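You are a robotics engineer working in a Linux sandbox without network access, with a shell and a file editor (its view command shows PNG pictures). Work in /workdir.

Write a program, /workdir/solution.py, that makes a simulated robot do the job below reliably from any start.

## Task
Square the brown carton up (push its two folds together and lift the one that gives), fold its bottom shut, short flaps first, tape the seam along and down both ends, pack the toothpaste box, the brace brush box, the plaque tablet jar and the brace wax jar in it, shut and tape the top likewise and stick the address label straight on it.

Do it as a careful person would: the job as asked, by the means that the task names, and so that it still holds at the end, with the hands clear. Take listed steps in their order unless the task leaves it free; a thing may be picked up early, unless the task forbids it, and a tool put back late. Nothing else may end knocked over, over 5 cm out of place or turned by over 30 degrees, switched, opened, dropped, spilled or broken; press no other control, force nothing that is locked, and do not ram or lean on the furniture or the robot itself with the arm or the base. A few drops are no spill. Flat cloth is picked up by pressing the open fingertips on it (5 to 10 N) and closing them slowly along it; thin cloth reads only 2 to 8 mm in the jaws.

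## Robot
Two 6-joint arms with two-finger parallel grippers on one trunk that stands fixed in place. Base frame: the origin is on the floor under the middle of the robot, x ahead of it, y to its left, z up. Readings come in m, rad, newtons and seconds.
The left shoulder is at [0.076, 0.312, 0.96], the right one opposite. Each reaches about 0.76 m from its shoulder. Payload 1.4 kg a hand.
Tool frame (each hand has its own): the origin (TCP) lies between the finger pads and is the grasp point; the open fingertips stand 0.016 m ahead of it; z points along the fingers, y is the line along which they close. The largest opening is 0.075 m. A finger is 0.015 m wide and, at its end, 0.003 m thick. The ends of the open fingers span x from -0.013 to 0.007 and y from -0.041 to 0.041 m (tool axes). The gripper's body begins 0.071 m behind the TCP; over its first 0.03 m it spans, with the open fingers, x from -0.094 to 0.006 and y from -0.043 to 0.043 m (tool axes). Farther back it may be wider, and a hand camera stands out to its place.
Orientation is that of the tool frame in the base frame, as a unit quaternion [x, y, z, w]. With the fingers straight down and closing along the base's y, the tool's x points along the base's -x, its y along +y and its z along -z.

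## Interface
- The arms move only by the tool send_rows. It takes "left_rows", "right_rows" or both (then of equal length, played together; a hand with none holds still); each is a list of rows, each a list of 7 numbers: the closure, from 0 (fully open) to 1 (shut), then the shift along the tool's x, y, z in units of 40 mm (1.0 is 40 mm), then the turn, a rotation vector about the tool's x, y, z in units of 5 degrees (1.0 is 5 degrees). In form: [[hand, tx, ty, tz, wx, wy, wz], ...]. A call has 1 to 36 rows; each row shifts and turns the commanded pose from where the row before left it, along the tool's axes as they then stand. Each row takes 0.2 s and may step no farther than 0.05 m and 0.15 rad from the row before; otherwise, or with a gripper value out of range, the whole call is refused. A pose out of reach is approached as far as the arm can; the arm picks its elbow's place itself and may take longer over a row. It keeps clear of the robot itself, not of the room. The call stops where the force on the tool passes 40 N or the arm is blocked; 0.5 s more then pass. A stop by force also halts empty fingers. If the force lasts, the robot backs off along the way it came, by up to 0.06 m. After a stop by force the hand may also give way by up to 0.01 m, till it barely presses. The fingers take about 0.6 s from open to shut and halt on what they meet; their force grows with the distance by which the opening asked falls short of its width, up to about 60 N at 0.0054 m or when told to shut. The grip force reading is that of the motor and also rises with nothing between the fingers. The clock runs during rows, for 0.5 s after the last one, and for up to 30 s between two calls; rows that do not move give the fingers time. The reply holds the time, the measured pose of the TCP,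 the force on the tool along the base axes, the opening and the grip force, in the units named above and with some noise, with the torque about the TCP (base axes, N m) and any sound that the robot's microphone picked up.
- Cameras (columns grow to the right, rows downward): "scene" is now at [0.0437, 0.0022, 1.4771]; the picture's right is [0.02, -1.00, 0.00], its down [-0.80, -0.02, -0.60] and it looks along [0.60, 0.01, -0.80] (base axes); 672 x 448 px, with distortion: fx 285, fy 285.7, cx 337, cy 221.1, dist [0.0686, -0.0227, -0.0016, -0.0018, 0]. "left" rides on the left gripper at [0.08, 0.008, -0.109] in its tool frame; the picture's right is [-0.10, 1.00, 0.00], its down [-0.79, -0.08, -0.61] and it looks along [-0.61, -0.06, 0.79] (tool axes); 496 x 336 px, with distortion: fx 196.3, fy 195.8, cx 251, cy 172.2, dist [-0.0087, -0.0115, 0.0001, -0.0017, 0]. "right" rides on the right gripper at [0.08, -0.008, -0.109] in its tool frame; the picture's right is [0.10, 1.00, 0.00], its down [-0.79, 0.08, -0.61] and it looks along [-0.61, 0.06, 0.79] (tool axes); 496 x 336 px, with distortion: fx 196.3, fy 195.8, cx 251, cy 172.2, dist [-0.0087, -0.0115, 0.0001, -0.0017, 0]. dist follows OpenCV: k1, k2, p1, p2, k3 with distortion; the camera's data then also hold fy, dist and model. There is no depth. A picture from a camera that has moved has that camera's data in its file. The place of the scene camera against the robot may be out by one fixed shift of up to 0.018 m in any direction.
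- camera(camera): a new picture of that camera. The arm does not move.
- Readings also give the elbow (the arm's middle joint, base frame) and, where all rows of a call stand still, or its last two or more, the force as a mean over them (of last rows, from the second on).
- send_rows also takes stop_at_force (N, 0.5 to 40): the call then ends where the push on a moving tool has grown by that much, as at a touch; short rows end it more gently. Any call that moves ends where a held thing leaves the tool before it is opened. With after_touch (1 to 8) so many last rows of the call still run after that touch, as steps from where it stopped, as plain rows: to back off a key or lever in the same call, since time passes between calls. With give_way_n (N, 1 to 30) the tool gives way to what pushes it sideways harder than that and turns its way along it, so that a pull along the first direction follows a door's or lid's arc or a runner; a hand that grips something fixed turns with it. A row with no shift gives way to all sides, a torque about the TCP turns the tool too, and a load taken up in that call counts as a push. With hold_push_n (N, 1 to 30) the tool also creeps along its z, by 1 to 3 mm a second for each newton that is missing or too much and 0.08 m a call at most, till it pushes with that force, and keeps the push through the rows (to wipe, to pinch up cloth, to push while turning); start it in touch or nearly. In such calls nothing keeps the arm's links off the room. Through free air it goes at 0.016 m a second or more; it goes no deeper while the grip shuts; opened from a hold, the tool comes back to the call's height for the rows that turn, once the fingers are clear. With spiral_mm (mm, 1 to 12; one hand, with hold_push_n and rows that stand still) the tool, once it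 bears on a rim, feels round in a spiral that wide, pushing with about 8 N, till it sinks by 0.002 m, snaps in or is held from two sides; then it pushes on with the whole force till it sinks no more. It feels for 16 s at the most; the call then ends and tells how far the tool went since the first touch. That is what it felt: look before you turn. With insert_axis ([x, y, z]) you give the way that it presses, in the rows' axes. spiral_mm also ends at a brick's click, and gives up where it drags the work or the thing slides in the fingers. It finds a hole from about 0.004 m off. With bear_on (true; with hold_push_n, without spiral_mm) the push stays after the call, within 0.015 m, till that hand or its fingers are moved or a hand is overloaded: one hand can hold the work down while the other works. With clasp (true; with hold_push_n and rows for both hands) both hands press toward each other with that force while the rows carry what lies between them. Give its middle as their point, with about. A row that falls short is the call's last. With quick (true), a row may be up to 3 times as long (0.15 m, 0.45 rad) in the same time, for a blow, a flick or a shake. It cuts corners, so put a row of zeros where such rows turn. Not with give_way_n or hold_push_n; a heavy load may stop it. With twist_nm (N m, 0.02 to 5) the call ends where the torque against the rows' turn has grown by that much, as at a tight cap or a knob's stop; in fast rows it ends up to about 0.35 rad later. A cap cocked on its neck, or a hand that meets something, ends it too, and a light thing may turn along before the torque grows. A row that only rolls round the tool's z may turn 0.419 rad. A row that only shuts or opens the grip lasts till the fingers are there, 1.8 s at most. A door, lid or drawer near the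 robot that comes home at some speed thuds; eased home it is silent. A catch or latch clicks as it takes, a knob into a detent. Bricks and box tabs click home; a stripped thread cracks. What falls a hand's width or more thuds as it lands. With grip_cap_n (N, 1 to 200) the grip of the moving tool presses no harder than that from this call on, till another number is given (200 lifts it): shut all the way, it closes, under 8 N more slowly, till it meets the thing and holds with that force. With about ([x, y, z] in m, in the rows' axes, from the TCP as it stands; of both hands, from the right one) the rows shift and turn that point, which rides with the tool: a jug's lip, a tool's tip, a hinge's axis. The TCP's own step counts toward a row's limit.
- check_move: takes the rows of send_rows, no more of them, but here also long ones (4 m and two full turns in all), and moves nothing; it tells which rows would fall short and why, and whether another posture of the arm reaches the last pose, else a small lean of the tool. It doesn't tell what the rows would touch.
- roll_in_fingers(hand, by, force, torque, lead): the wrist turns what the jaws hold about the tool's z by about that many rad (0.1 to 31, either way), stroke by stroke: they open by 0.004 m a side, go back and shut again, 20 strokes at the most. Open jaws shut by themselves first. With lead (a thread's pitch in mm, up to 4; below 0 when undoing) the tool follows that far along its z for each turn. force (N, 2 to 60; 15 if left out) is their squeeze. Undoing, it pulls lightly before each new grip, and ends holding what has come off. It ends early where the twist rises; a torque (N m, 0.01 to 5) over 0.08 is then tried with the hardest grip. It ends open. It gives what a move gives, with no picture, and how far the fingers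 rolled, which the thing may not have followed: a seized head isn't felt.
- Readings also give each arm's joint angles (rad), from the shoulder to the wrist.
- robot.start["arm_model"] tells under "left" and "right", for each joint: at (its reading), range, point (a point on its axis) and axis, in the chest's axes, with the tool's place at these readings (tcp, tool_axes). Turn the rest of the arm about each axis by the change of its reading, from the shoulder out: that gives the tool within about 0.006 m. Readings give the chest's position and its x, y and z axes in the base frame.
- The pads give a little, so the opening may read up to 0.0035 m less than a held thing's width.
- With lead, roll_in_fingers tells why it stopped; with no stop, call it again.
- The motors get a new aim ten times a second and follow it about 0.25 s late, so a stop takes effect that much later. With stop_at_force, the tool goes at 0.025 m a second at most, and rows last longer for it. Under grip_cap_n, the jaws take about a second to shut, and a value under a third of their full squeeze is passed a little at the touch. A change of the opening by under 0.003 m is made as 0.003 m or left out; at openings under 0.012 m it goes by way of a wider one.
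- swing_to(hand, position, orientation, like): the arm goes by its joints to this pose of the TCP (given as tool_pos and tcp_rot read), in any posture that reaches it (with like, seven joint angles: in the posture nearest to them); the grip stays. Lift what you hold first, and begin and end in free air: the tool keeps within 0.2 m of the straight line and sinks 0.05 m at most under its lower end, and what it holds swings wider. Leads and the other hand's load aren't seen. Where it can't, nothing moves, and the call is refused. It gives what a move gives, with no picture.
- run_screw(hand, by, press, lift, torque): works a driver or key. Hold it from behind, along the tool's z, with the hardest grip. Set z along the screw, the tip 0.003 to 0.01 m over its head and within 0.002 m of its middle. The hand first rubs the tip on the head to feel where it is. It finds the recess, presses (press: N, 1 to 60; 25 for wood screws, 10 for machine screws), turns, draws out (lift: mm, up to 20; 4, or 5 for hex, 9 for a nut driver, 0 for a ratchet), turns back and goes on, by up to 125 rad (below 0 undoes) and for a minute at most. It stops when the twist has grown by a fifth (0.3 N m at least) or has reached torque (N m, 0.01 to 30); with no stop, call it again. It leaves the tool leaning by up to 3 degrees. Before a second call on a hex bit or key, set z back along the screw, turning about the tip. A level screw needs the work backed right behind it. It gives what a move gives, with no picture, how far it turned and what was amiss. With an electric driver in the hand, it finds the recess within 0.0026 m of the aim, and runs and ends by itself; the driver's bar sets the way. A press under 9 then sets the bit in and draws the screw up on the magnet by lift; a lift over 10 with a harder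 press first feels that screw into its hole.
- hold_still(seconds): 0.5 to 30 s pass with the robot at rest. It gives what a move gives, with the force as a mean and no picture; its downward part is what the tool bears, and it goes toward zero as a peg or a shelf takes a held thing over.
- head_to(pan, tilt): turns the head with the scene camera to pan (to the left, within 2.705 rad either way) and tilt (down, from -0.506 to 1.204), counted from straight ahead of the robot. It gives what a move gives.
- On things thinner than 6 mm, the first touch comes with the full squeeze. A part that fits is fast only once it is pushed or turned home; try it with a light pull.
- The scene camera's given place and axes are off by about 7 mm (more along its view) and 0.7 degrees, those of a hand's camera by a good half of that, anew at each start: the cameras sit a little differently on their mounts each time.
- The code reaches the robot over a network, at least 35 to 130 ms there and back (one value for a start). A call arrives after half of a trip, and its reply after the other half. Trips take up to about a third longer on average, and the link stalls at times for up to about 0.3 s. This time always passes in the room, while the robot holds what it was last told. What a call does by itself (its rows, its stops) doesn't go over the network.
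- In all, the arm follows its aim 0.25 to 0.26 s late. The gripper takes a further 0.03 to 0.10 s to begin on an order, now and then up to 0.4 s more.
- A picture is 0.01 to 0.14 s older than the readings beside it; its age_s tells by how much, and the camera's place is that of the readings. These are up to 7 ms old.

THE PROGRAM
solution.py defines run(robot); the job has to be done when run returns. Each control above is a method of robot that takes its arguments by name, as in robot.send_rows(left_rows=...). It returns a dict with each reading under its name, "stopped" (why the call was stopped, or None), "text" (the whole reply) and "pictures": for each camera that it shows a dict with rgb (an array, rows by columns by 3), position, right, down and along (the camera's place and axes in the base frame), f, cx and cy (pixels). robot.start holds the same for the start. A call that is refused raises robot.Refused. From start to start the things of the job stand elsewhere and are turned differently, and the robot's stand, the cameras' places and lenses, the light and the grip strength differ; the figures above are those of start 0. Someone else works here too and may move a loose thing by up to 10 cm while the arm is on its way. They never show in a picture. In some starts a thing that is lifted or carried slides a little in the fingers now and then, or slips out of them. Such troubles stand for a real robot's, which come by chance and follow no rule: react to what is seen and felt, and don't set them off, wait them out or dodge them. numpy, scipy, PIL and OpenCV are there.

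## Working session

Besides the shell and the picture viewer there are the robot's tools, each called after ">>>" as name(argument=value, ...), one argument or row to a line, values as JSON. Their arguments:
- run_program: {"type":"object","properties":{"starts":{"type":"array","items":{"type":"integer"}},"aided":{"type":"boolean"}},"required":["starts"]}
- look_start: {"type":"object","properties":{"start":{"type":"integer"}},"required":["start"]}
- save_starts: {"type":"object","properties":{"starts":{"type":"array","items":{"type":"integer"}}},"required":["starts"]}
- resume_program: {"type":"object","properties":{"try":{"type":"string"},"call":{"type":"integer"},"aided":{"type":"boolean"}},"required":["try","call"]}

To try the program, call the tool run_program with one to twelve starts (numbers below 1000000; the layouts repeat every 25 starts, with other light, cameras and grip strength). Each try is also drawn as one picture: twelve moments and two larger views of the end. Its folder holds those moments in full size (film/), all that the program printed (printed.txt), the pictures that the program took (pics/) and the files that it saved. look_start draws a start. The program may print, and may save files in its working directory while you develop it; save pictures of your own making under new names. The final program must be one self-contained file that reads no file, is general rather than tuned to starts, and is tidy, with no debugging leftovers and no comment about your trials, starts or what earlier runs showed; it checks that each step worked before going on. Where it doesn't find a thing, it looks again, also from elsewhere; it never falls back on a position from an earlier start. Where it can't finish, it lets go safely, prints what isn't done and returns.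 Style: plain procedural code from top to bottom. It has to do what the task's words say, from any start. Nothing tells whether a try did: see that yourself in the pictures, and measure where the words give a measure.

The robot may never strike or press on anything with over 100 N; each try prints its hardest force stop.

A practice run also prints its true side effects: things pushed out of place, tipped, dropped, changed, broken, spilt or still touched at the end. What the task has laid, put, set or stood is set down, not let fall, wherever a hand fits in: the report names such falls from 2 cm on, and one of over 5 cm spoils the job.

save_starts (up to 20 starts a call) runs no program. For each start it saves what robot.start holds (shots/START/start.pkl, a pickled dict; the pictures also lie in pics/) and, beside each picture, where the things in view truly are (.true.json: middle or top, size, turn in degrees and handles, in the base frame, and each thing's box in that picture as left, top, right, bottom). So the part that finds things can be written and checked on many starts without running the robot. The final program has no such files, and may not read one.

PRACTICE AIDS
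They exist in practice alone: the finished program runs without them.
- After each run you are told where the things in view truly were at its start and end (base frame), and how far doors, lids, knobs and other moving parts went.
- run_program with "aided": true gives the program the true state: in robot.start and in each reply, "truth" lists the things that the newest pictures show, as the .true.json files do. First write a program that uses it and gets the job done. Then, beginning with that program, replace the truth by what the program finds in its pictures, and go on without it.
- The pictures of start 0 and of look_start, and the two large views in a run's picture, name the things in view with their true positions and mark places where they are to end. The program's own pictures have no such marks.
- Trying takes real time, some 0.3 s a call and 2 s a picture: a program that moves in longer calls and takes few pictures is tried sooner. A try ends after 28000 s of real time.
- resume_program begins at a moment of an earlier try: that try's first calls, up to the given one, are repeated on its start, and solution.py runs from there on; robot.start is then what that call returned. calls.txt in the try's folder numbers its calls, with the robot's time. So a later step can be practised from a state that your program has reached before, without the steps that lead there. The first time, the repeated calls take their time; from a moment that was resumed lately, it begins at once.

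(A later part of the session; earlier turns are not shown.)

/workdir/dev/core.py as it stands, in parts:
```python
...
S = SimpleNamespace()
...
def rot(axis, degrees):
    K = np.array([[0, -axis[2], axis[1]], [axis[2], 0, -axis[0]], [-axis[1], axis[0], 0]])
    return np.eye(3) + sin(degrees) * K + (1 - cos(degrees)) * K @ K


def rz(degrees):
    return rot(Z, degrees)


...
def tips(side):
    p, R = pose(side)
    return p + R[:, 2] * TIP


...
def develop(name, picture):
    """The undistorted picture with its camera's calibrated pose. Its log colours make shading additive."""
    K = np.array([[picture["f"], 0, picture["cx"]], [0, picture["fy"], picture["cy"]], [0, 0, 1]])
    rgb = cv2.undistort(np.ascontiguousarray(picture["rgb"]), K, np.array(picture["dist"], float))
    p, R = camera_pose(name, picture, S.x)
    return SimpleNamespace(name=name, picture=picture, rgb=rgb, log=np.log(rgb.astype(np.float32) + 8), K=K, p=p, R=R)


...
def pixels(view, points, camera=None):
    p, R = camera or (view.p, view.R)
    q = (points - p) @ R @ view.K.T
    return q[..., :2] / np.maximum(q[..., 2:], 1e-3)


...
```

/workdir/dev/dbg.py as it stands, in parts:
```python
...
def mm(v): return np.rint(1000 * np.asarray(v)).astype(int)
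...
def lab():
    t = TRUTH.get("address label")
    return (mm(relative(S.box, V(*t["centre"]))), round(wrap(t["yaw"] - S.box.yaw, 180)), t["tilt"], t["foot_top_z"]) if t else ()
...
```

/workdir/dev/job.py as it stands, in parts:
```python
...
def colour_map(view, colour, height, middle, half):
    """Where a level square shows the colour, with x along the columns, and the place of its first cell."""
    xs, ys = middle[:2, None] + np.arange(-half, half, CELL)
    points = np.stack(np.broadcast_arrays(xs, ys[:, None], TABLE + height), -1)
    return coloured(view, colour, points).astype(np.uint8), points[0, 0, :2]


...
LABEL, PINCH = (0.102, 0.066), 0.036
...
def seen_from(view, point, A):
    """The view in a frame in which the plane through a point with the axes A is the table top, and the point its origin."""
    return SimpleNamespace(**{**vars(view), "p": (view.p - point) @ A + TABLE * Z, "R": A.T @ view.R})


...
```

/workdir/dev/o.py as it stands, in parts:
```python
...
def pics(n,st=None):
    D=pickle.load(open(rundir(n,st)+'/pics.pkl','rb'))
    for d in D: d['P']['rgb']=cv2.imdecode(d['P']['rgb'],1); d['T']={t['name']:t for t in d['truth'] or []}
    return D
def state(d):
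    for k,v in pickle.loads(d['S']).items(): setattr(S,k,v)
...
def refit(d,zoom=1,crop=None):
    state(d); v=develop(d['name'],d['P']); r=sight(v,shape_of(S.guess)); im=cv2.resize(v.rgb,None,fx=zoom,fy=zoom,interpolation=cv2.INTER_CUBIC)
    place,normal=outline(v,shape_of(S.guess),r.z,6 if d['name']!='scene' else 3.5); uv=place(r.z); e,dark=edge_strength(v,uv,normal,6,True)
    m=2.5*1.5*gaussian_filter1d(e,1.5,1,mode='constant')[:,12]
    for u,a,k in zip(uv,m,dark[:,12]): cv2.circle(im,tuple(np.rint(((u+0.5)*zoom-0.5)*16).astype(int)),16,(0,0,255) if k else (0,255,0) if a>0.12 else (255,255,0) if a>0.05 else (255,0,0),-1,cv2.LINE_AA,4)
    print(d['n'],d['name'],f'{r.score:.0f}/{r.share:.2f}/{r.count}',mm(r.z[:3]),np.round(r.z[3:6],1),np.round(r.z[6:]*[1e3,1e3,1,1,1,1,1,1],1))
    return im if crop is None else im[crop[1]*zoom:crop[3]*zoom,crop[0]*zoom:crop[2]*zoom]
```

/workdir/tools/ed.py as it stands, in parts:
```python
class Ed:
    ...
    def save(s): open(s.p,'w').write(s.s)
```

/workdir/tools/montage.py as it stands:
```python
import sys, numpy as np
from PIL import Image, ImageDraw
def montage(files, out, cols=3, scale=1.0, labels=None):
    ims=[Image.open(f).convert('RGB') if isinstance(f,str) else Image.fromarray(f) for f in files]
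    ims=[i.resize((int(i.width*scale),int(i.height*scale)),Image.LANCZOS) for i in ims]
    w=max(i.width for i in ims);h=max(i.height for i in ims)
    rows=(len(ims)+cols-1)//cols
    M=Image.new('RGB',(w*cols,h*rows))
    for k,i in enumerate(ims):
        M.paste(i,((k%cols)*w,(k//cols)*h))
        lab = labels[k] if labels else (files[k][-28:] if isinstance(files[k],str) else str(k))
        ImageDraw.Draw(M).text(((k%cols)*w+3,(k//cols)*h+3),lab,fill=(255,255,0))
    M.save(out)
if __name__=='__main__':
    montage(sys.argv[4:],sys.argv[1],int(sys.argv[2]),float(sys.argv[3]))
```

```bash
cd /workdir && cat > tmp/a.py <<'E'
exec(open('/workdir/dev/o.py').read())
D=pics(90,2)
L=[d for d in D if d['n'] in (607,630,633,639,640,642,644,648)]
print([(d['n'],d['name']) for d in D if d['n']>600])
ims=[]
for d in L:
    if d['name']=='scene': ims.append(cv2.resize(d['P']['rgb'][100:324,200:530],(496,336),interpolation=cv2.INTER_CUBIC))
    elif d['n']==633: ims.append(d['P']['rgb'])
    else: ims.append(refit(d))
montage(ims,'/workdir/tmp/m.png',3,1,[f"{d['n']} {d['name']}" for d in L])
E
python3 tmp/a.py
```

```text
[(607, 'scene'), (609, 'right'), (620, 'scene'), (622, 'right'), (627, 'scene'), (630, 'left'), (633, 'left'), (634, 'scene'), (639, 'scene'), (640, 'scene'), (642, 'left'), (644, 'left'), (645, 'scene'), (648, 'scene'), (649, 'scene'), (651, 'left'), (652, 'scene'), (655, 'scene'), (656, 'scene'), (658, 'left'), (660, 'left'), (661, 'scene')]
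630 left 22/0.48/55 [ 0 -1 -2] [-0.   0.1  0. ] [-0.4 -0.   0.2 -1.7 -0.2  0.  -0.6  0. ]
642 left 5/0.09/11 [1 1 0] [ 0.1 -0.1  0.2] [ 0.1  1.3 -4.8  0.3  5.4 -0.3  6.6 -3.9]
644 left 9/0.16/20 [2 1 0] [ 0.1 -0.2  0.2] [-0.5  1.3 -4.5  0.8  6.1  4.1  5.4 -4.9]
```

View /workdir/tmp/m.png

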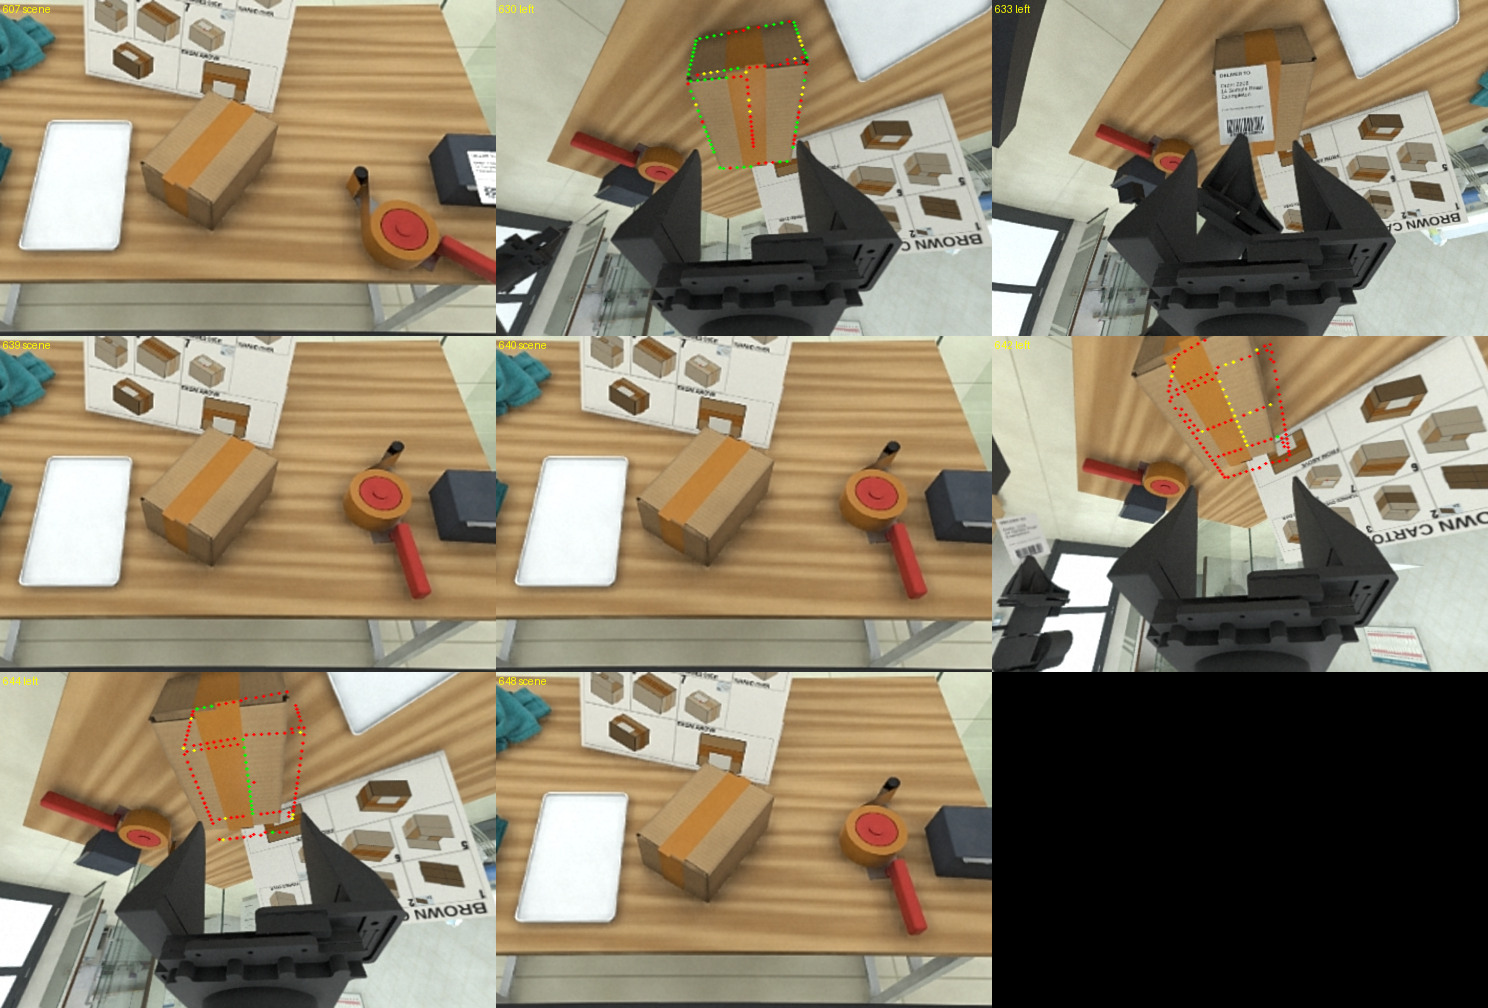

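```bash
cd /workdir && for s in 2 9; do echo == $s; grep -E "\] (straddle|press|up|land|mid|late|hold|end|edge|down|cut|off) " runs/090_start$s/log.txt | cut -c1-150; done
```

```text
== 2
[104] down [1 0 4] [0 0 0] LW=74 |[354  24 861] -79 90
[252] straddle [ 1 69 -3] [ 0  0 16] [ 0  0 -5] BBF=89 FBF=90 FTF=2 LBF=91 LW=87 RBF=91 |[426 -63 861] -36 90
[254] press [  -4 -111  -56]  [-1  1 16] [ 4 -3 -4] BBF=90 FBF=90 FTF=2 LBF=91 LW=87 RBF=91 |[426 -63 861] -36 90
[256] up [  -5 -110  -19] r [-1  1 16] [ 4 -3 -5] BBF=90 FBF=90 FTF=2 LBF=91 LW=87 RBF=91 |[425 -63 862] -36 90
[259] land [ -2 -90  10] rrr [-1  1 16] [0 0 2] BBF=90 FBF=90 FTF=2 LBF=91 LW=87 RBF=91 |[426 -63 861] -36 90
[261] mid [  1 -22  11] rrrrr [ 0  1 16] [1 0 4] BBF=90 FBF=90 FTF=2 LBF=91 LW=87 RBF=91 |[426 -63 861] -36 90
[266] late [-5 74 11] rrrrrrrrrrr [-1 -1  0] [ 1 -1  2] BBF=90 FBF=90 LBF=91 LW=87 RBF=91 |[426 -63 861] -36 90
[269] hold [51 22 -2] [ 0  1 14] [ 0 -1  2] BBF=90 FBF=90 LBF=91 LW=87 RBF=91 |[426 -63 861] -36 90
[271] end [-5 93 10] rrrrrrrrrrrr [ 0  0 15] [ 0 -3  2] BBF=90 FBF=90 LBF=91 LW=87 RBF=91 |[426 -63 861] -36 90
[273] edge [ -1 121 -11] rrrrrrrrrrrr [ 0  0 15] [ 0  0 -4] BBF=90 FBF=90 LBF=91 LW=87 RBF=91 |[426 -63 861] -36 90
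[275] down [ -7 108 -59] rrrrrrrrrrrrrr [ 1 -1 13] [-4  2 -2] BBF=90 FBF=90 LBF=91 LW=87 RBF=91 |[434 -66 861] -33 90
[277] cut 42 [ -6 108 -60] rrrrrrrrrrrrrr [ 0  1 13] [-2  3 -4] BBF=90 FBF=90 LBF=91 LW=87 RBF=91 |[434 -66 861] -33 90
[279] cut 32 [ -1 110 -55] rrrrrrrrrrrrrrs [ 0  0 13] [-2  2 -4] BBF=90 FBF=90 LBF=91 LW=87 RBF=91 |[434 -66 861] -33 90
[281] off [ -3 142 -61] rrrrrrrrrrrrrrs [ 2  0 14] [ 0 -2 -4] BBF=90 FBF=90 LBF=91 LW=87 RBF=91 |[434 -66 861] -33 90
[355] down [3 0 0] [0 0 0] LW=87 |[499  15 794] -80 90
[568] straddle [ 0 73 -3] [ 0  1 15] [-1  0 -4] BTF=90 FTF=90 LTF=91 LW=87 RTF=91 |[519  54 792] -36 90
[570] press [   1 -110  -56] r [ 0  1 16] [ 2 -4 -5] BTF=90 FTF=90 LTF=91 LW=87 RTF=91 |[519  54 792] -36 90
[572] up [   1 -111  -19] rsrr [ 0  1 16] [ 0 -3 -6] BTF=90 FTF=90 LTF=91 LW=87 RTF=91 |[519  54 792] -36 90
[575] land [  3 -89  10] rsrrr [ 0  0 15] [-1 -1  2] BTF=90 FTF=90 LTF=91 LW=87 RTF=91 |[519  54 792] -36 90
[577] mid [  5 -19  11] rsrrrrr [ 0  1 16] [-1 -1  2] BTF=90 FTF=90 LTF=91 LW=87 RTF=91 |[519  54 792] -36 90
[582] late [-3 77 10] rsrrrrrrrrrrr [ 0  0 -1] [ 0 -1  2] BTF=90 FTF=90 LTF=91 LW=87 RTF=91 |[519  54 792] -36 90
[585] hold [51 23 -2] [ 0  1 14] [0 0 2] BTF=90 FTF=90 LTF=91 LW=87 RTF=91 |[519  54 792] -36 90
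[587] end [-2 96 10] rsrrrrrrrrrrrr [-1  1 14] [ 1 -2  2] BTF=90 FTF=90 LTF=91 LW=87 RTF=91 |[519  54 792] -36 90
[589] edge [  2 125 -12] rsrrrrrrrrrrrr [ 0  0 13] [ 0  0 -3] BTF=90 FTF=90 LTF=91 LW=87 RTF=91 |[519  54 792] -36 90
[591] down [ -2 115 -59] rsrrrrrrrrrrrrrrrsr [ 0  0 13] [-5  3 -2] BTF=90 FTF=90 LTF=91 LW=87 RTF=91 |[519  54 792] -36 90
[593] cut 42 [ -2 116 -61] rsrrrrrrrrrrrrrrrsrr [ 0  1 14] [-3  1 -5] BTF=90 FTF=90 LTF=91 LW=87 RTF=91 |[519  54 792] -36 90
[595] cut 32 [  4 119 -56] rsrrrrrrrrrrrrrrrsrrs [ 0  1 14] [-2  2 -3] BTF=90 FTF=90 LTF=91 LW=87 RTF=91 |[519  54 792] -36 90
[597] off [ -2 145 -61] rsrrrrrrrrrrrrrrrsrrs [ 0  0 14] [-1 -3 -3] BTF=90 FTF=90 LTF=91 LW=87 RTF=91 |[519  54 792] -36 90
== 9
[71] down [2 0 4] [ 0  0 -1] LW=75 |[343  16 861] -79 90
[223] straddle [ 3 68  0] [-1  0 16] [-1  0 -5] BBF=89 FBF=90 LBF=92 LW=87 RBF=92 |[401 -66 861] -37 90
[225] press [  -3 -113  -55]  [-1  1 17] [ 4 -3 -4] BBF=89 FBF=90 LBF=92 LW=87 RBF=92 |[401 -66 861] -37 90
[227] up [  -4 -112  -18] r [-1  1 17] [ 1 -3 -7] BBF=89 FBF=90 LBF=92 LW=87 RBF=92 |[401 -66 862] -37 90
[230] land [  0 -90  10] r [ 0  1 16] [1 0 2] BBF=90 FBF=90 LBF=92 LW=87 RBF=92 |[401 -67 861] -37 90
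[232] mid [  2 -18  10] r [-1  1 16] [ 1 -1  3] BBF=90 FBF=90 LBF=92 LW=87 RBF=92 |[401 -67 861] -37 90
[237] late [-4 75  9] rs [-1 -1  0] [1 0 2] BBF=90 FBF=53 FTF=2 LBF=92 LW=87 RBF=92 |[400 -67 861] -37 90
[240] hold [54 20  1] [-1 -1 13] [1 0 1] BBF=90 FBF=53 FTF=2 LBF=92 LW=87 RBF=92 |[400 -67 861] -37 90
[242] end [-7 92  8] rs [-1  0 14] [ 0 -1  2] BBF=90 FBF=53 FTF=2 LBF=92 LW=87 RBF=92 |[400 -67 861] -37 90
[244] edge [  2 123 -10] rs [-1  0 15] [ 0 -2 -3] BBF=90 FBF=53 FTF=2 LBF=92 LW=87 RBF=92 |[400 -67 861] -37 90
[246] down [ -7 104 -55] rs [ 0  0 15] [-4  3 -3] BBF=90 FBF=53 LBF=92 LW=93 RBF=92 |[411 -75 861] -37 90
[248] cut 42 [ -6 105 -57] rs [-1  0 14] [-2  1 -4] BBF=90 FBF=53 LBF=92 LW=93 RBF=92 |[411 -75 861] -37 90
[250] off [  1 140 -56] rs [ 0  0 15] [ 1  0 -3] BBF=90 FBF=53 LBF=92 LW=93 RBF=92 |[411 -75 861] -37 90
[281] straddle [ 2 68  0] [-1  2 18] [ 0  0 -5] BBF=90 FBF=90 LBF=92 LW=87 RBF=92 |[406 -81 861] -37 90
[283] press [  -3 -112  -56]  [ 0  0 17] [ 6 -4 -3] BBF=90 FBF=90 LBF=92 LW=87 RBF=92 |[406 -81 861] -37 90
[285] up [  -5 -113  -17] rr [ 0  1 17] [ 3 -4 -5] BBF=90 FBF=90 LBF=92 LW=87 RBF=92 |[406 -81 861] -37 90
[288] land [ -1 -90  10] rrr [ 0  0 17] [2 0 3] BBF=90 FBF=90 LBF=92 LW=87 RBF=92 |[406 -81 861] -37 90
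[290] mid [  3 -21  10] rrrrr [ 0  1 16] [3 1 3] BBF=90 FBF=90 LBF=92 LW=87 RBF=92 |[406 -81 861] -37 90
[295] late [-4 77  9] rrrrrrrrrrr [-1  0  0] [1 1 3] BBF=90 FBF=90 LBF=92 LW=87 RBF=92 |[406 -81 861] -37 90
[298] hold [54 21  0] [-1  0 15] [0 0 2] BBF=90 FBF=90 LBF=92 LW=87 RBF=92 |[406 -81 861] -37 90
[300] end [-4 94  9] rrrrrrrrrrrr [-2  0 14] [ 0 -1  2] BBF=90 FBF=90 LBF=92 LW=87 RBF=92 |[406 -81 861] -37 90
[302] edge [  2 121 -11] rrrrrrrrrrrr [ 0  1 14] [ 0 -1 -4] BBF=90 FBF=90 LBF=92 LW=87 RBF=92 |[406 -81 861] -37 90
[304] down [ -2 109 -56] rrrrrrrrrrrrrrr [ 1  0 13] [-4  4 -3] BBF=90 FBF=90 LBF=92 LW=87 RBF=92 |[407 -81 861] -36 90
[306] cut 42 [ -2 110 -57] rrrrrrrrrrrrrrr [-1  0 14] [-1  4 -4] BBF=90 FBF=90 LBF=92 LW=87 RBF=92 |[407 -81 861] -36 90
[308] cut 32 [  0 114 -55] rrrrrrrrrrrrrrrs [-2  0 15] [-2  1 -4] BBF=90 FBF=90 LBF=92 LW=87 RBF=92 |[407 -81 861] -36 90
[310] off [ -1 141 -58] rrrrrrrrrrrrrrrs [ 0  1 15] [ 1  0 -3] BBF=90 FBF=90 LBF=92 LW=87 RBF=92 |[407 -81 861] -36 90
[371] down [1 0 1] [0 0 1] LW=87 |[486  10 793] -80 90
[608] straddle [ 7 73  0] [ 0  0 16] [-1  0 -4] BTF=90 FTF=88 LTF=90 LW=87 RTF=90 |[501  58 792] -36 90
[610] press [  -1 -112  -55] r [ 0  1 16] [ 4 -4 -4] BTF=90 FTF=88 LTF=90 LW=87 RTF=90 |[501  58 792] -36 90
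[612] up [   0 -113  -19] rsrr [ 0  0 16] [ 3 -4 -4] BTF=90 FTF=88 LTF=90 LW=87 RTF=90 |[501  58 792] -36 90
[615] land [  0 -92  10] rsrrr [ 1  0 15] [1 0 2] BTF=90 FTF=90 LTF=90 LW=87 RTF=90 |[501  58 792] -36 90
[617] mid [  1 -21  10] rsrrrrr [ 1  0 15] [2 0 3] BTF=90 FTF=90 LTF=90 LW=87 RTF=90 |[501  58 792] -36 90
[622] late [-4 75 10] rsrrrrrrrrrrr [0 0 1] [ 1 -1  2] BTF=90 FTF=90 LTF=90 LW=87 RTF=90 |[501  58 792] -36 90
[625] hold [56 25  0] [ 0  1 14] [-1  0  2] BTF=90 FTF=90 LTF=90 LW=87 RTF=90 |[501  58 792] -36 90
[627] end [-4 93  9] rsrrrrrrrrrrrr [ 0  0 14] [ 1 -2  1] BTF=90 FTF=90 LTF=90 LW=87 RTF=90 |[501  58 792] -36 90
[629] edge [  2 122  -9] rsrrrrrrrrrrrr [ 0 -1 14] [ 0  0 -4] BTF=90 FTF=90 LTF=90 LW=87 RTF=90 |[501  58 792] -36 90
[631] down [ -4 113 -58] rsrrrrrrrrrrrrrrrsr [ 0  0 14] [-5  2 -2] BTF=90 FTF=90 LTF=90 LW=87 RTF=90 |[501  58 792] -36 90
[633] cut 42 [ -3 114 -59] rsrrrrrrrrrrrrrrrsrs [ 0  0 14] [-3  2 -3] BTF=90 FTF=90 LTF=90 LW=87 RTF=90 |[501  58 792] -36 90
[635] off [ -1 140 -59] rsrrrrrrrrrrrrrrrsrs [ 0  1 14] [ 0 -2 -5] BTF=90 FTF=90 LTF=90 LW=87 RTF=90 |[501  58 792] -36 90
```

```bash
cd /workdir && cat > tmp/a.py <<'E'
exec(open('/workdir/dev/o.py').read())
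D=pics(90,9)
print([t['name'] for t in D[-3]['truth']])
print([(d['n'],d['name']) for d in D if d['name']!='scene' and d['n']>240 and (d['n']<370 or d['n']>640)])
L=[d for d in D if d['n'] in (265,267,697,699,668,702)]
montage([np.ascontiguousarray(np.rot90(d['P']['rgb'],2)) for d in L],'/workdir/tmp/m.png',3,1.3,[f"{d['n']} {d['name']}" for d in L])
E
python3 tmp/a.py
```

```text
['brown carton', 'address label', 'brown carton left top flap', 'brown carton front top flap', 'brown carton back top flap', 'brown carton left wall', 'brown carton back wall', 'label feeder', 'brown carton right wall', 'white goods tray', 'red tape gun']
[(265, 'left'), (267, 'right'), (270, 'right'), (278, 'left'), (362, 'left'), (647, 'right'), (660, 'right'), (668, 'left'), (671, 'left'), (690, 'left'), (697, 'left'), (699, 'right'), (702, 'left')]
```

View /workdir/tmp/m.png

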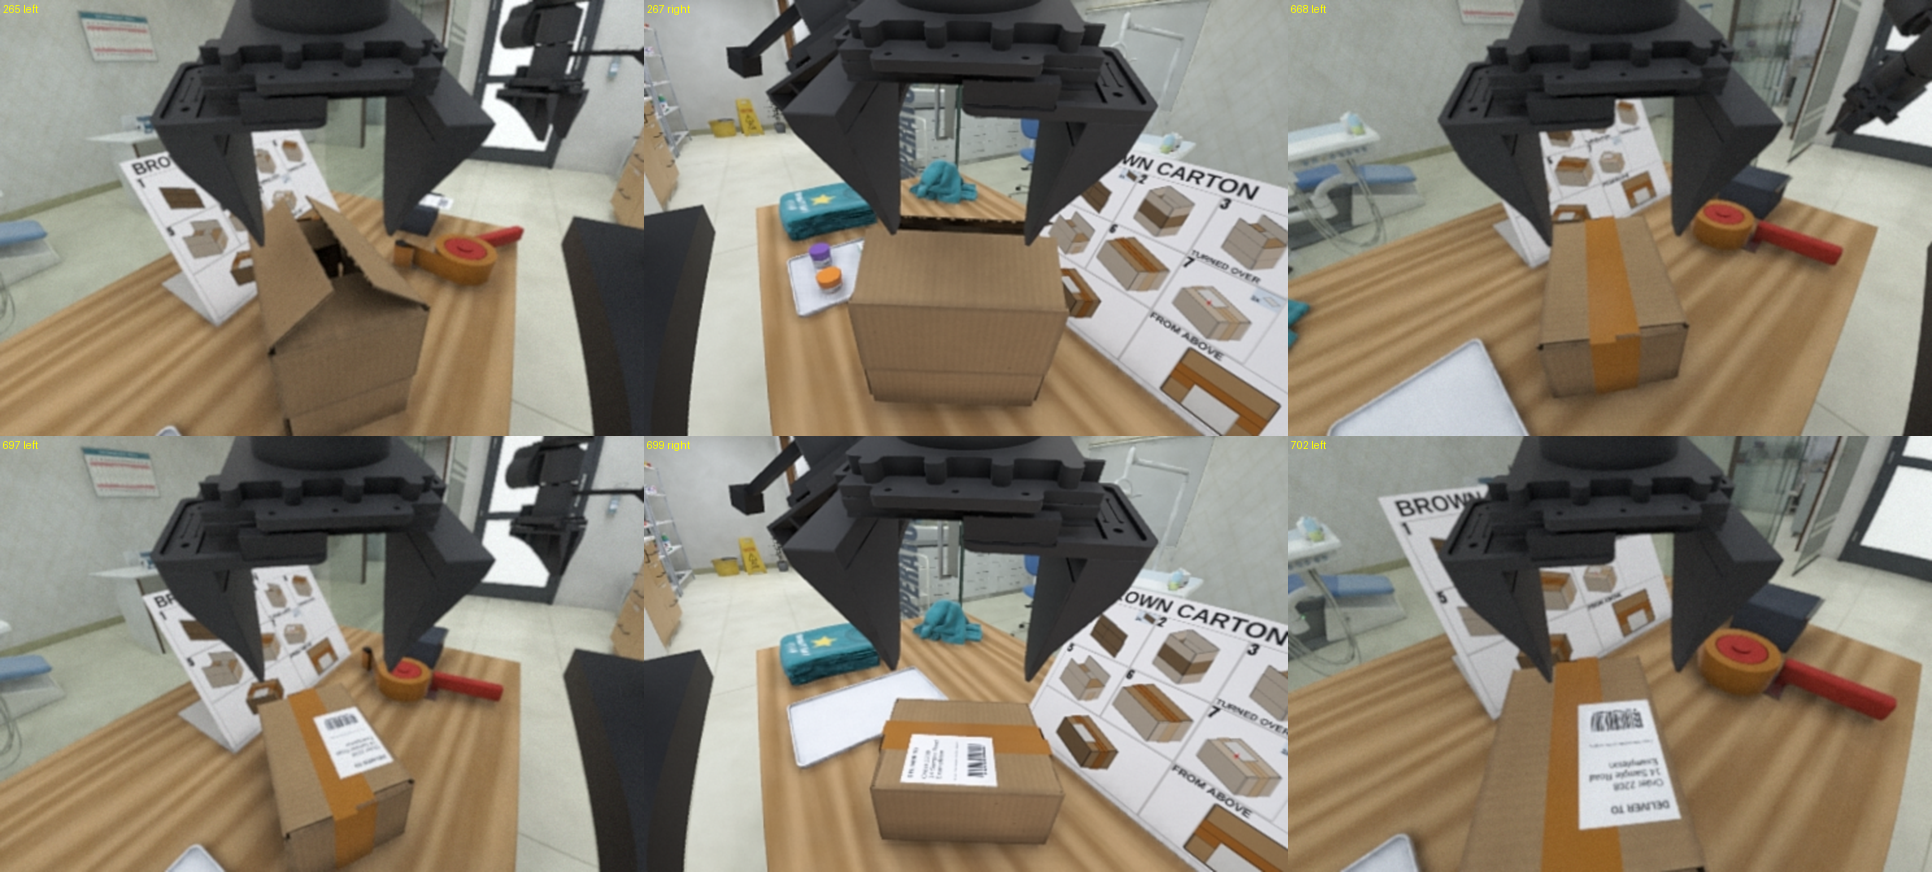

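```bash
cd /workdir; cat > tmp/a.py <<'E'
exec(open('/workdir/dev/o.py').read())
D=pics(90,9)
d=[d for d in D if d['n']==699][0]
im=np.ascontiguousarray(np.rot90(d['P']['rgb'],2))[110:336,290:496]
d2=[d for d in D if d['n']==267][0]
im2=np.ascontiguousarray(np.rot90(d2['P']['rgb'],2))[110:336,290:496]
montage([cv2.resize(i,None,fx=3.5,fy=3.5,interpolation=cv2.INTER_CUBIC) for i in (im,im2)],'/workdir/tmp/m.png',2,1,['a','b'])
E
python3 tmp/a.py
```

```text
(no output)
```

View /workdir/tmp/m.png

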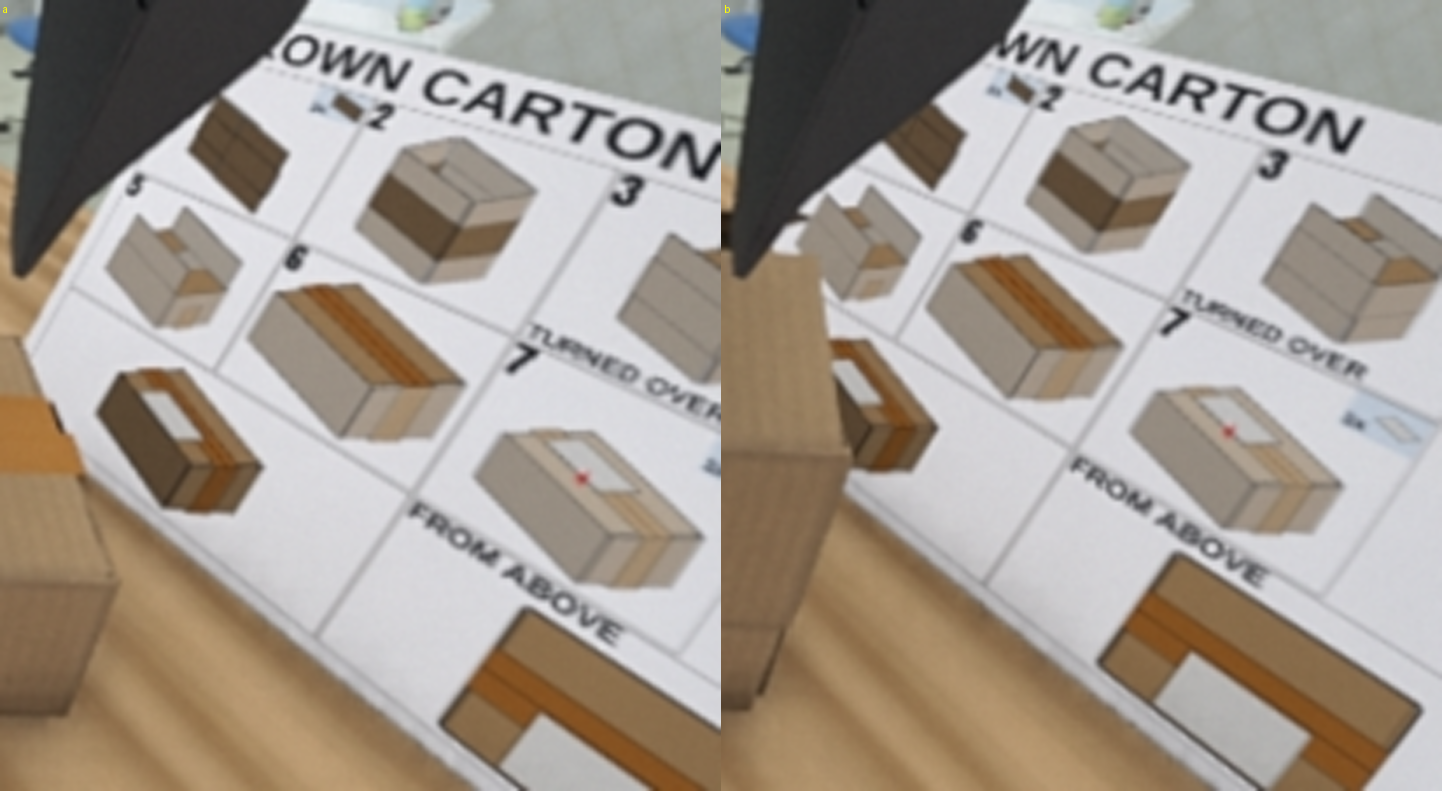

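```bash
cd /workdir && python3 -c "
from PIL import Image
im=Image.open('runs/090_start9/film.png'); print(im.size)
w,h=im.size
im.crop((0,int(h*0.55),w,h)).save('tmp/m.png')
"; cat runs/090_start9/printed.txt | head -5; sed -n 608,613p runs/090_start9/calls.txt | cut -c1-250
```

```text
(1280, 1000)
The carton is packed, taped and labelled.
608 1133.5 s camera
609 1140.7 s send_rows
610 1140.8 s camera
611 1144.5 s send_rows
612 1144.6 s camera
613 1150.9 s send_rows
```

View /workdir/tmp/m.png

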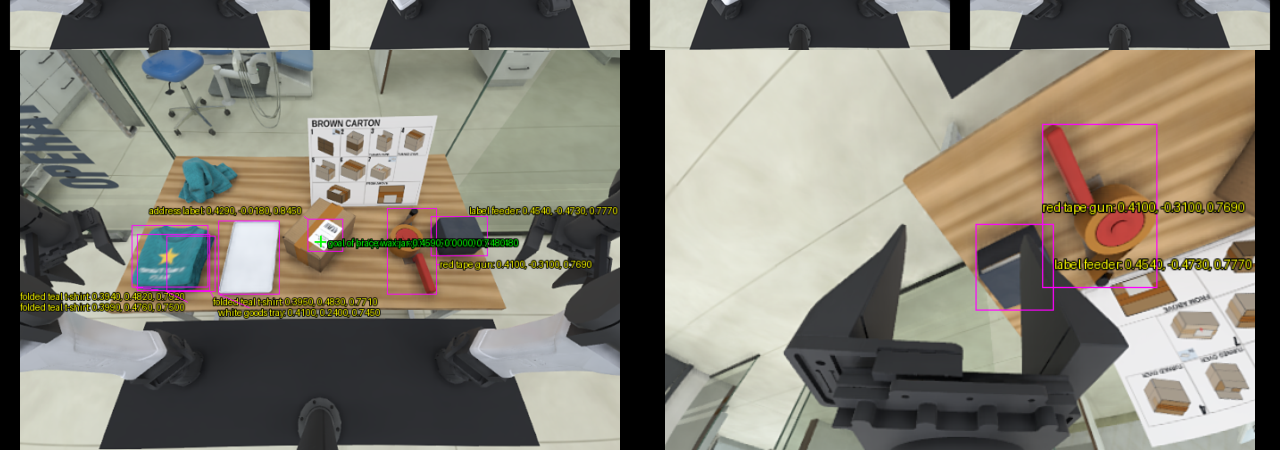

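```bash
cd /workdir && cat >> dev/o.py <<'E'
def wall(d,end,box=None,top=0.125):
    state(d); v=develop(d['name'],d['P']); b=box or S.box
    vs=np.arange(-0.08,0.08,0.0005)*-end; hs=np.arange(top,-0.005,-0.0005)
    P=b.c+np.stack(np.broadcast_arrays(vs[None,:],end*0.1035,hs[:,None]),-1)@rz(b.yaw).T
    im=cv2.remap(v.rgb,pixels(v,P).astype(np.float32),None,cv2.INTER_CUBIC)
    for h in np.arange(0,top,0.01):
        y=int((top-h)/0.0005); cv2.line(im,(0,y),(12,y),(255,255,255),1); cv2.putText(im,str(int(round(h*1000))),(14,y+4),0,0.35,(255,255,255),1)
    return im
E
cat > tmp/a.py <<'E'
exec(open('/workdir/dev/o.py').read())
ims=[];lab=[]
for st,a,b in ((2,355,366),(9,372,382)):
    D=pics(90,st)
    for d in D:
        if a<d['n']<b and d['name']!='scene':
            ims.append(wall(d,1 if d['name']=='left' else -1)); lab.append(f"{st} {d['n']} {d['name']}")
    for d in D:
        if d['n']==(630 if st==2 else 668) or d['n']==697 and st==9: ims.append(wall(d,1)); lab.append(f"{st} {d['n']} {d['name']}")
montage(ims,'/workdir/tmp/m.png',4,1,lab)
E
python3 tmp/a.py
```

```text
(no output)
```

View /workdir/tmp/m.png

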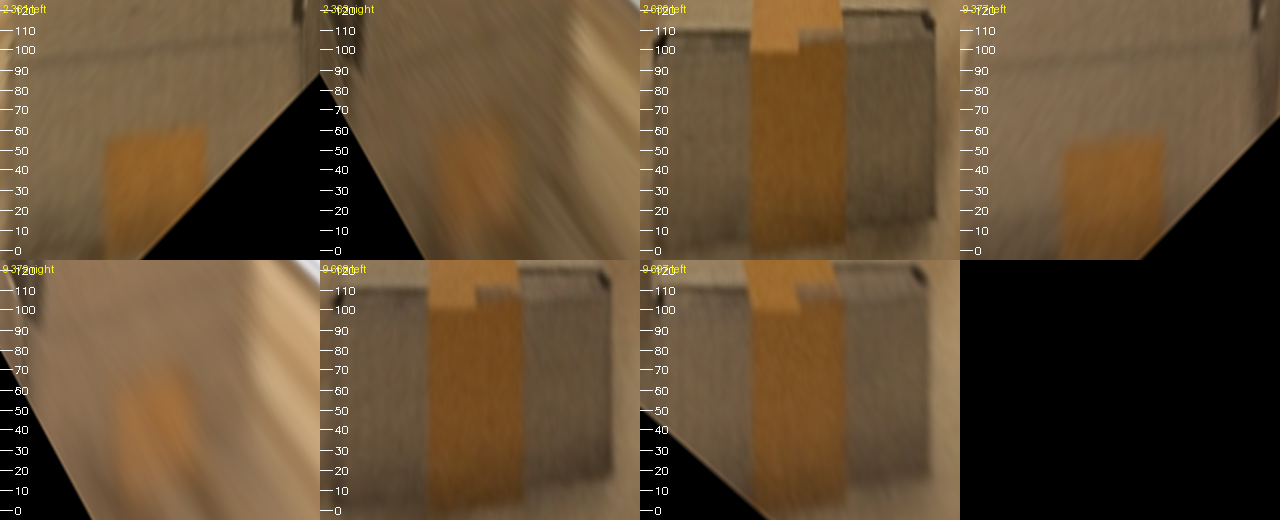

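```bash
cd /workdir && sed -n '/MARK toothpaste/,/MARK brace brush/p' runs/090_start9/log.txt | grep -v "sight\|scene" | cut -c1-170; cat > tmp/a.py <<'E'
exec(open('/workdir/dev/o.py').read())
D=pics(90,9)
ims=[];lab=[]
for d in D:
    if 398<d['n']<425:
        t=d['T'].get('brace brush box'); print(d['n'],d['name'],t and (mm(t['centre']),t['yaw'],t['tilt'],t['size']))
        if d['name']=='left' and len(ims)<2: ims.append(d['P']['rgb']); lab.append(str(d['n']))
D=pics(90,2); d=[d for d in D if d['n']==633][0]; state(d)
A = rz(S.box.yaw + 90) @ rot(Y, 66); v=seen_from(develop('left',d['P']), tips("right") + PINCH * A[:, 0], A)
mask,o=colour_map(v,'white',0,np.zeros(3),0.132)
ims.append(cv2.resize(np.dstack([mask*255]*3),(336,336))); lab.append('mask')
montage(ims,'/workdir/tmp/m.png',3,1,lab)
E
python3 tmp/a.py
```

```text
[398] MARK toothpaste box [419  -2] yaw 9.8 skew 87.2 [-4  0  3  0] err [4 3 0] FTF=-2 LW=87 |[486  10 792] -80 90
[402]   item [426 245 740] 270 1.06 [90 45 22]
[405] at [0 3 3] [0 0 0] [0 0 0] FTF=-2 LW=87 |[486  10 792] -80 90
[406] MISHAP the brace brush box was missed pack:1446 pick:1403
[407] then [1 0 0] [ 0  1 -1] FTF=-2 LW=87 |[486  10 792] -80 90
[417] MARK again [419  -2] yaw 9.7 skew 87.0 [-4  0  3  0] err [3 3 0] LW=87 |[486  10 792] -80 90
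[420]   item [516 211 740] 276 1.04 [90 45 22]
[423] at [0 3 3] [1 0 1] [ 0 -1  0] FTF=-2 LW=87 |[483   4 792] -80 90
[425] held 44 [0 1 0] [1 0 0] FTF=-2 LW=87 |[483   4 792] -80 90
[429]   shift -2
[431] low [-38 -61  53] 44 [ 2 -2  1] [ 0  0 -1] FTF=-2 LW=87 |[483   4 792] -80 90
[435]   area 0.66
[435] MARK brace brush box [418  -4] yaw 9.6 skew 87.2 [-4  1  3  0] err [5 8 0] FTF=-2 LW=87 |[483   4 792] -80 90
400 scene (array([425, 240, 755]), -90.0, 0, [0.09, 0.045, 0.022])
402 left (array([425, 240, 755]), -90.0, 0, [0.09, 0.045, 0.022])
405 scene (array([514, 208, 755]), -84.0, 0, [0.09, 0.045, 0.022])
407 scene (array([514, 208, 755]), -84.0, 0, [0.09, 0.045, 0.022])
411 scene (array([514, 208, 755]), -84.0, 0, [0.09, 0.045, 0.022])
412 scene (array([514, 208, 755]), -84.0, 0, [0.09, 0.045, 0.022])
414 left (array([514, 208, 755]), -84.0, 0, [0.09, 0.045, 0.022])
416 right (array([514, 208, 755]), -84.0, 0, [0.09, 0.045, 0.022])
418 scene (array([514, 208, 755]), -84.0, 0, [0.09, 0.045, 0.022])
420 left (array([514, 208, 755]), -84.0, 0, [0.09, 0.045, 0.022])
423 scene (array([514, 208, 755]), -84.0, 0, [0.09, 0.045, 0.022])
```

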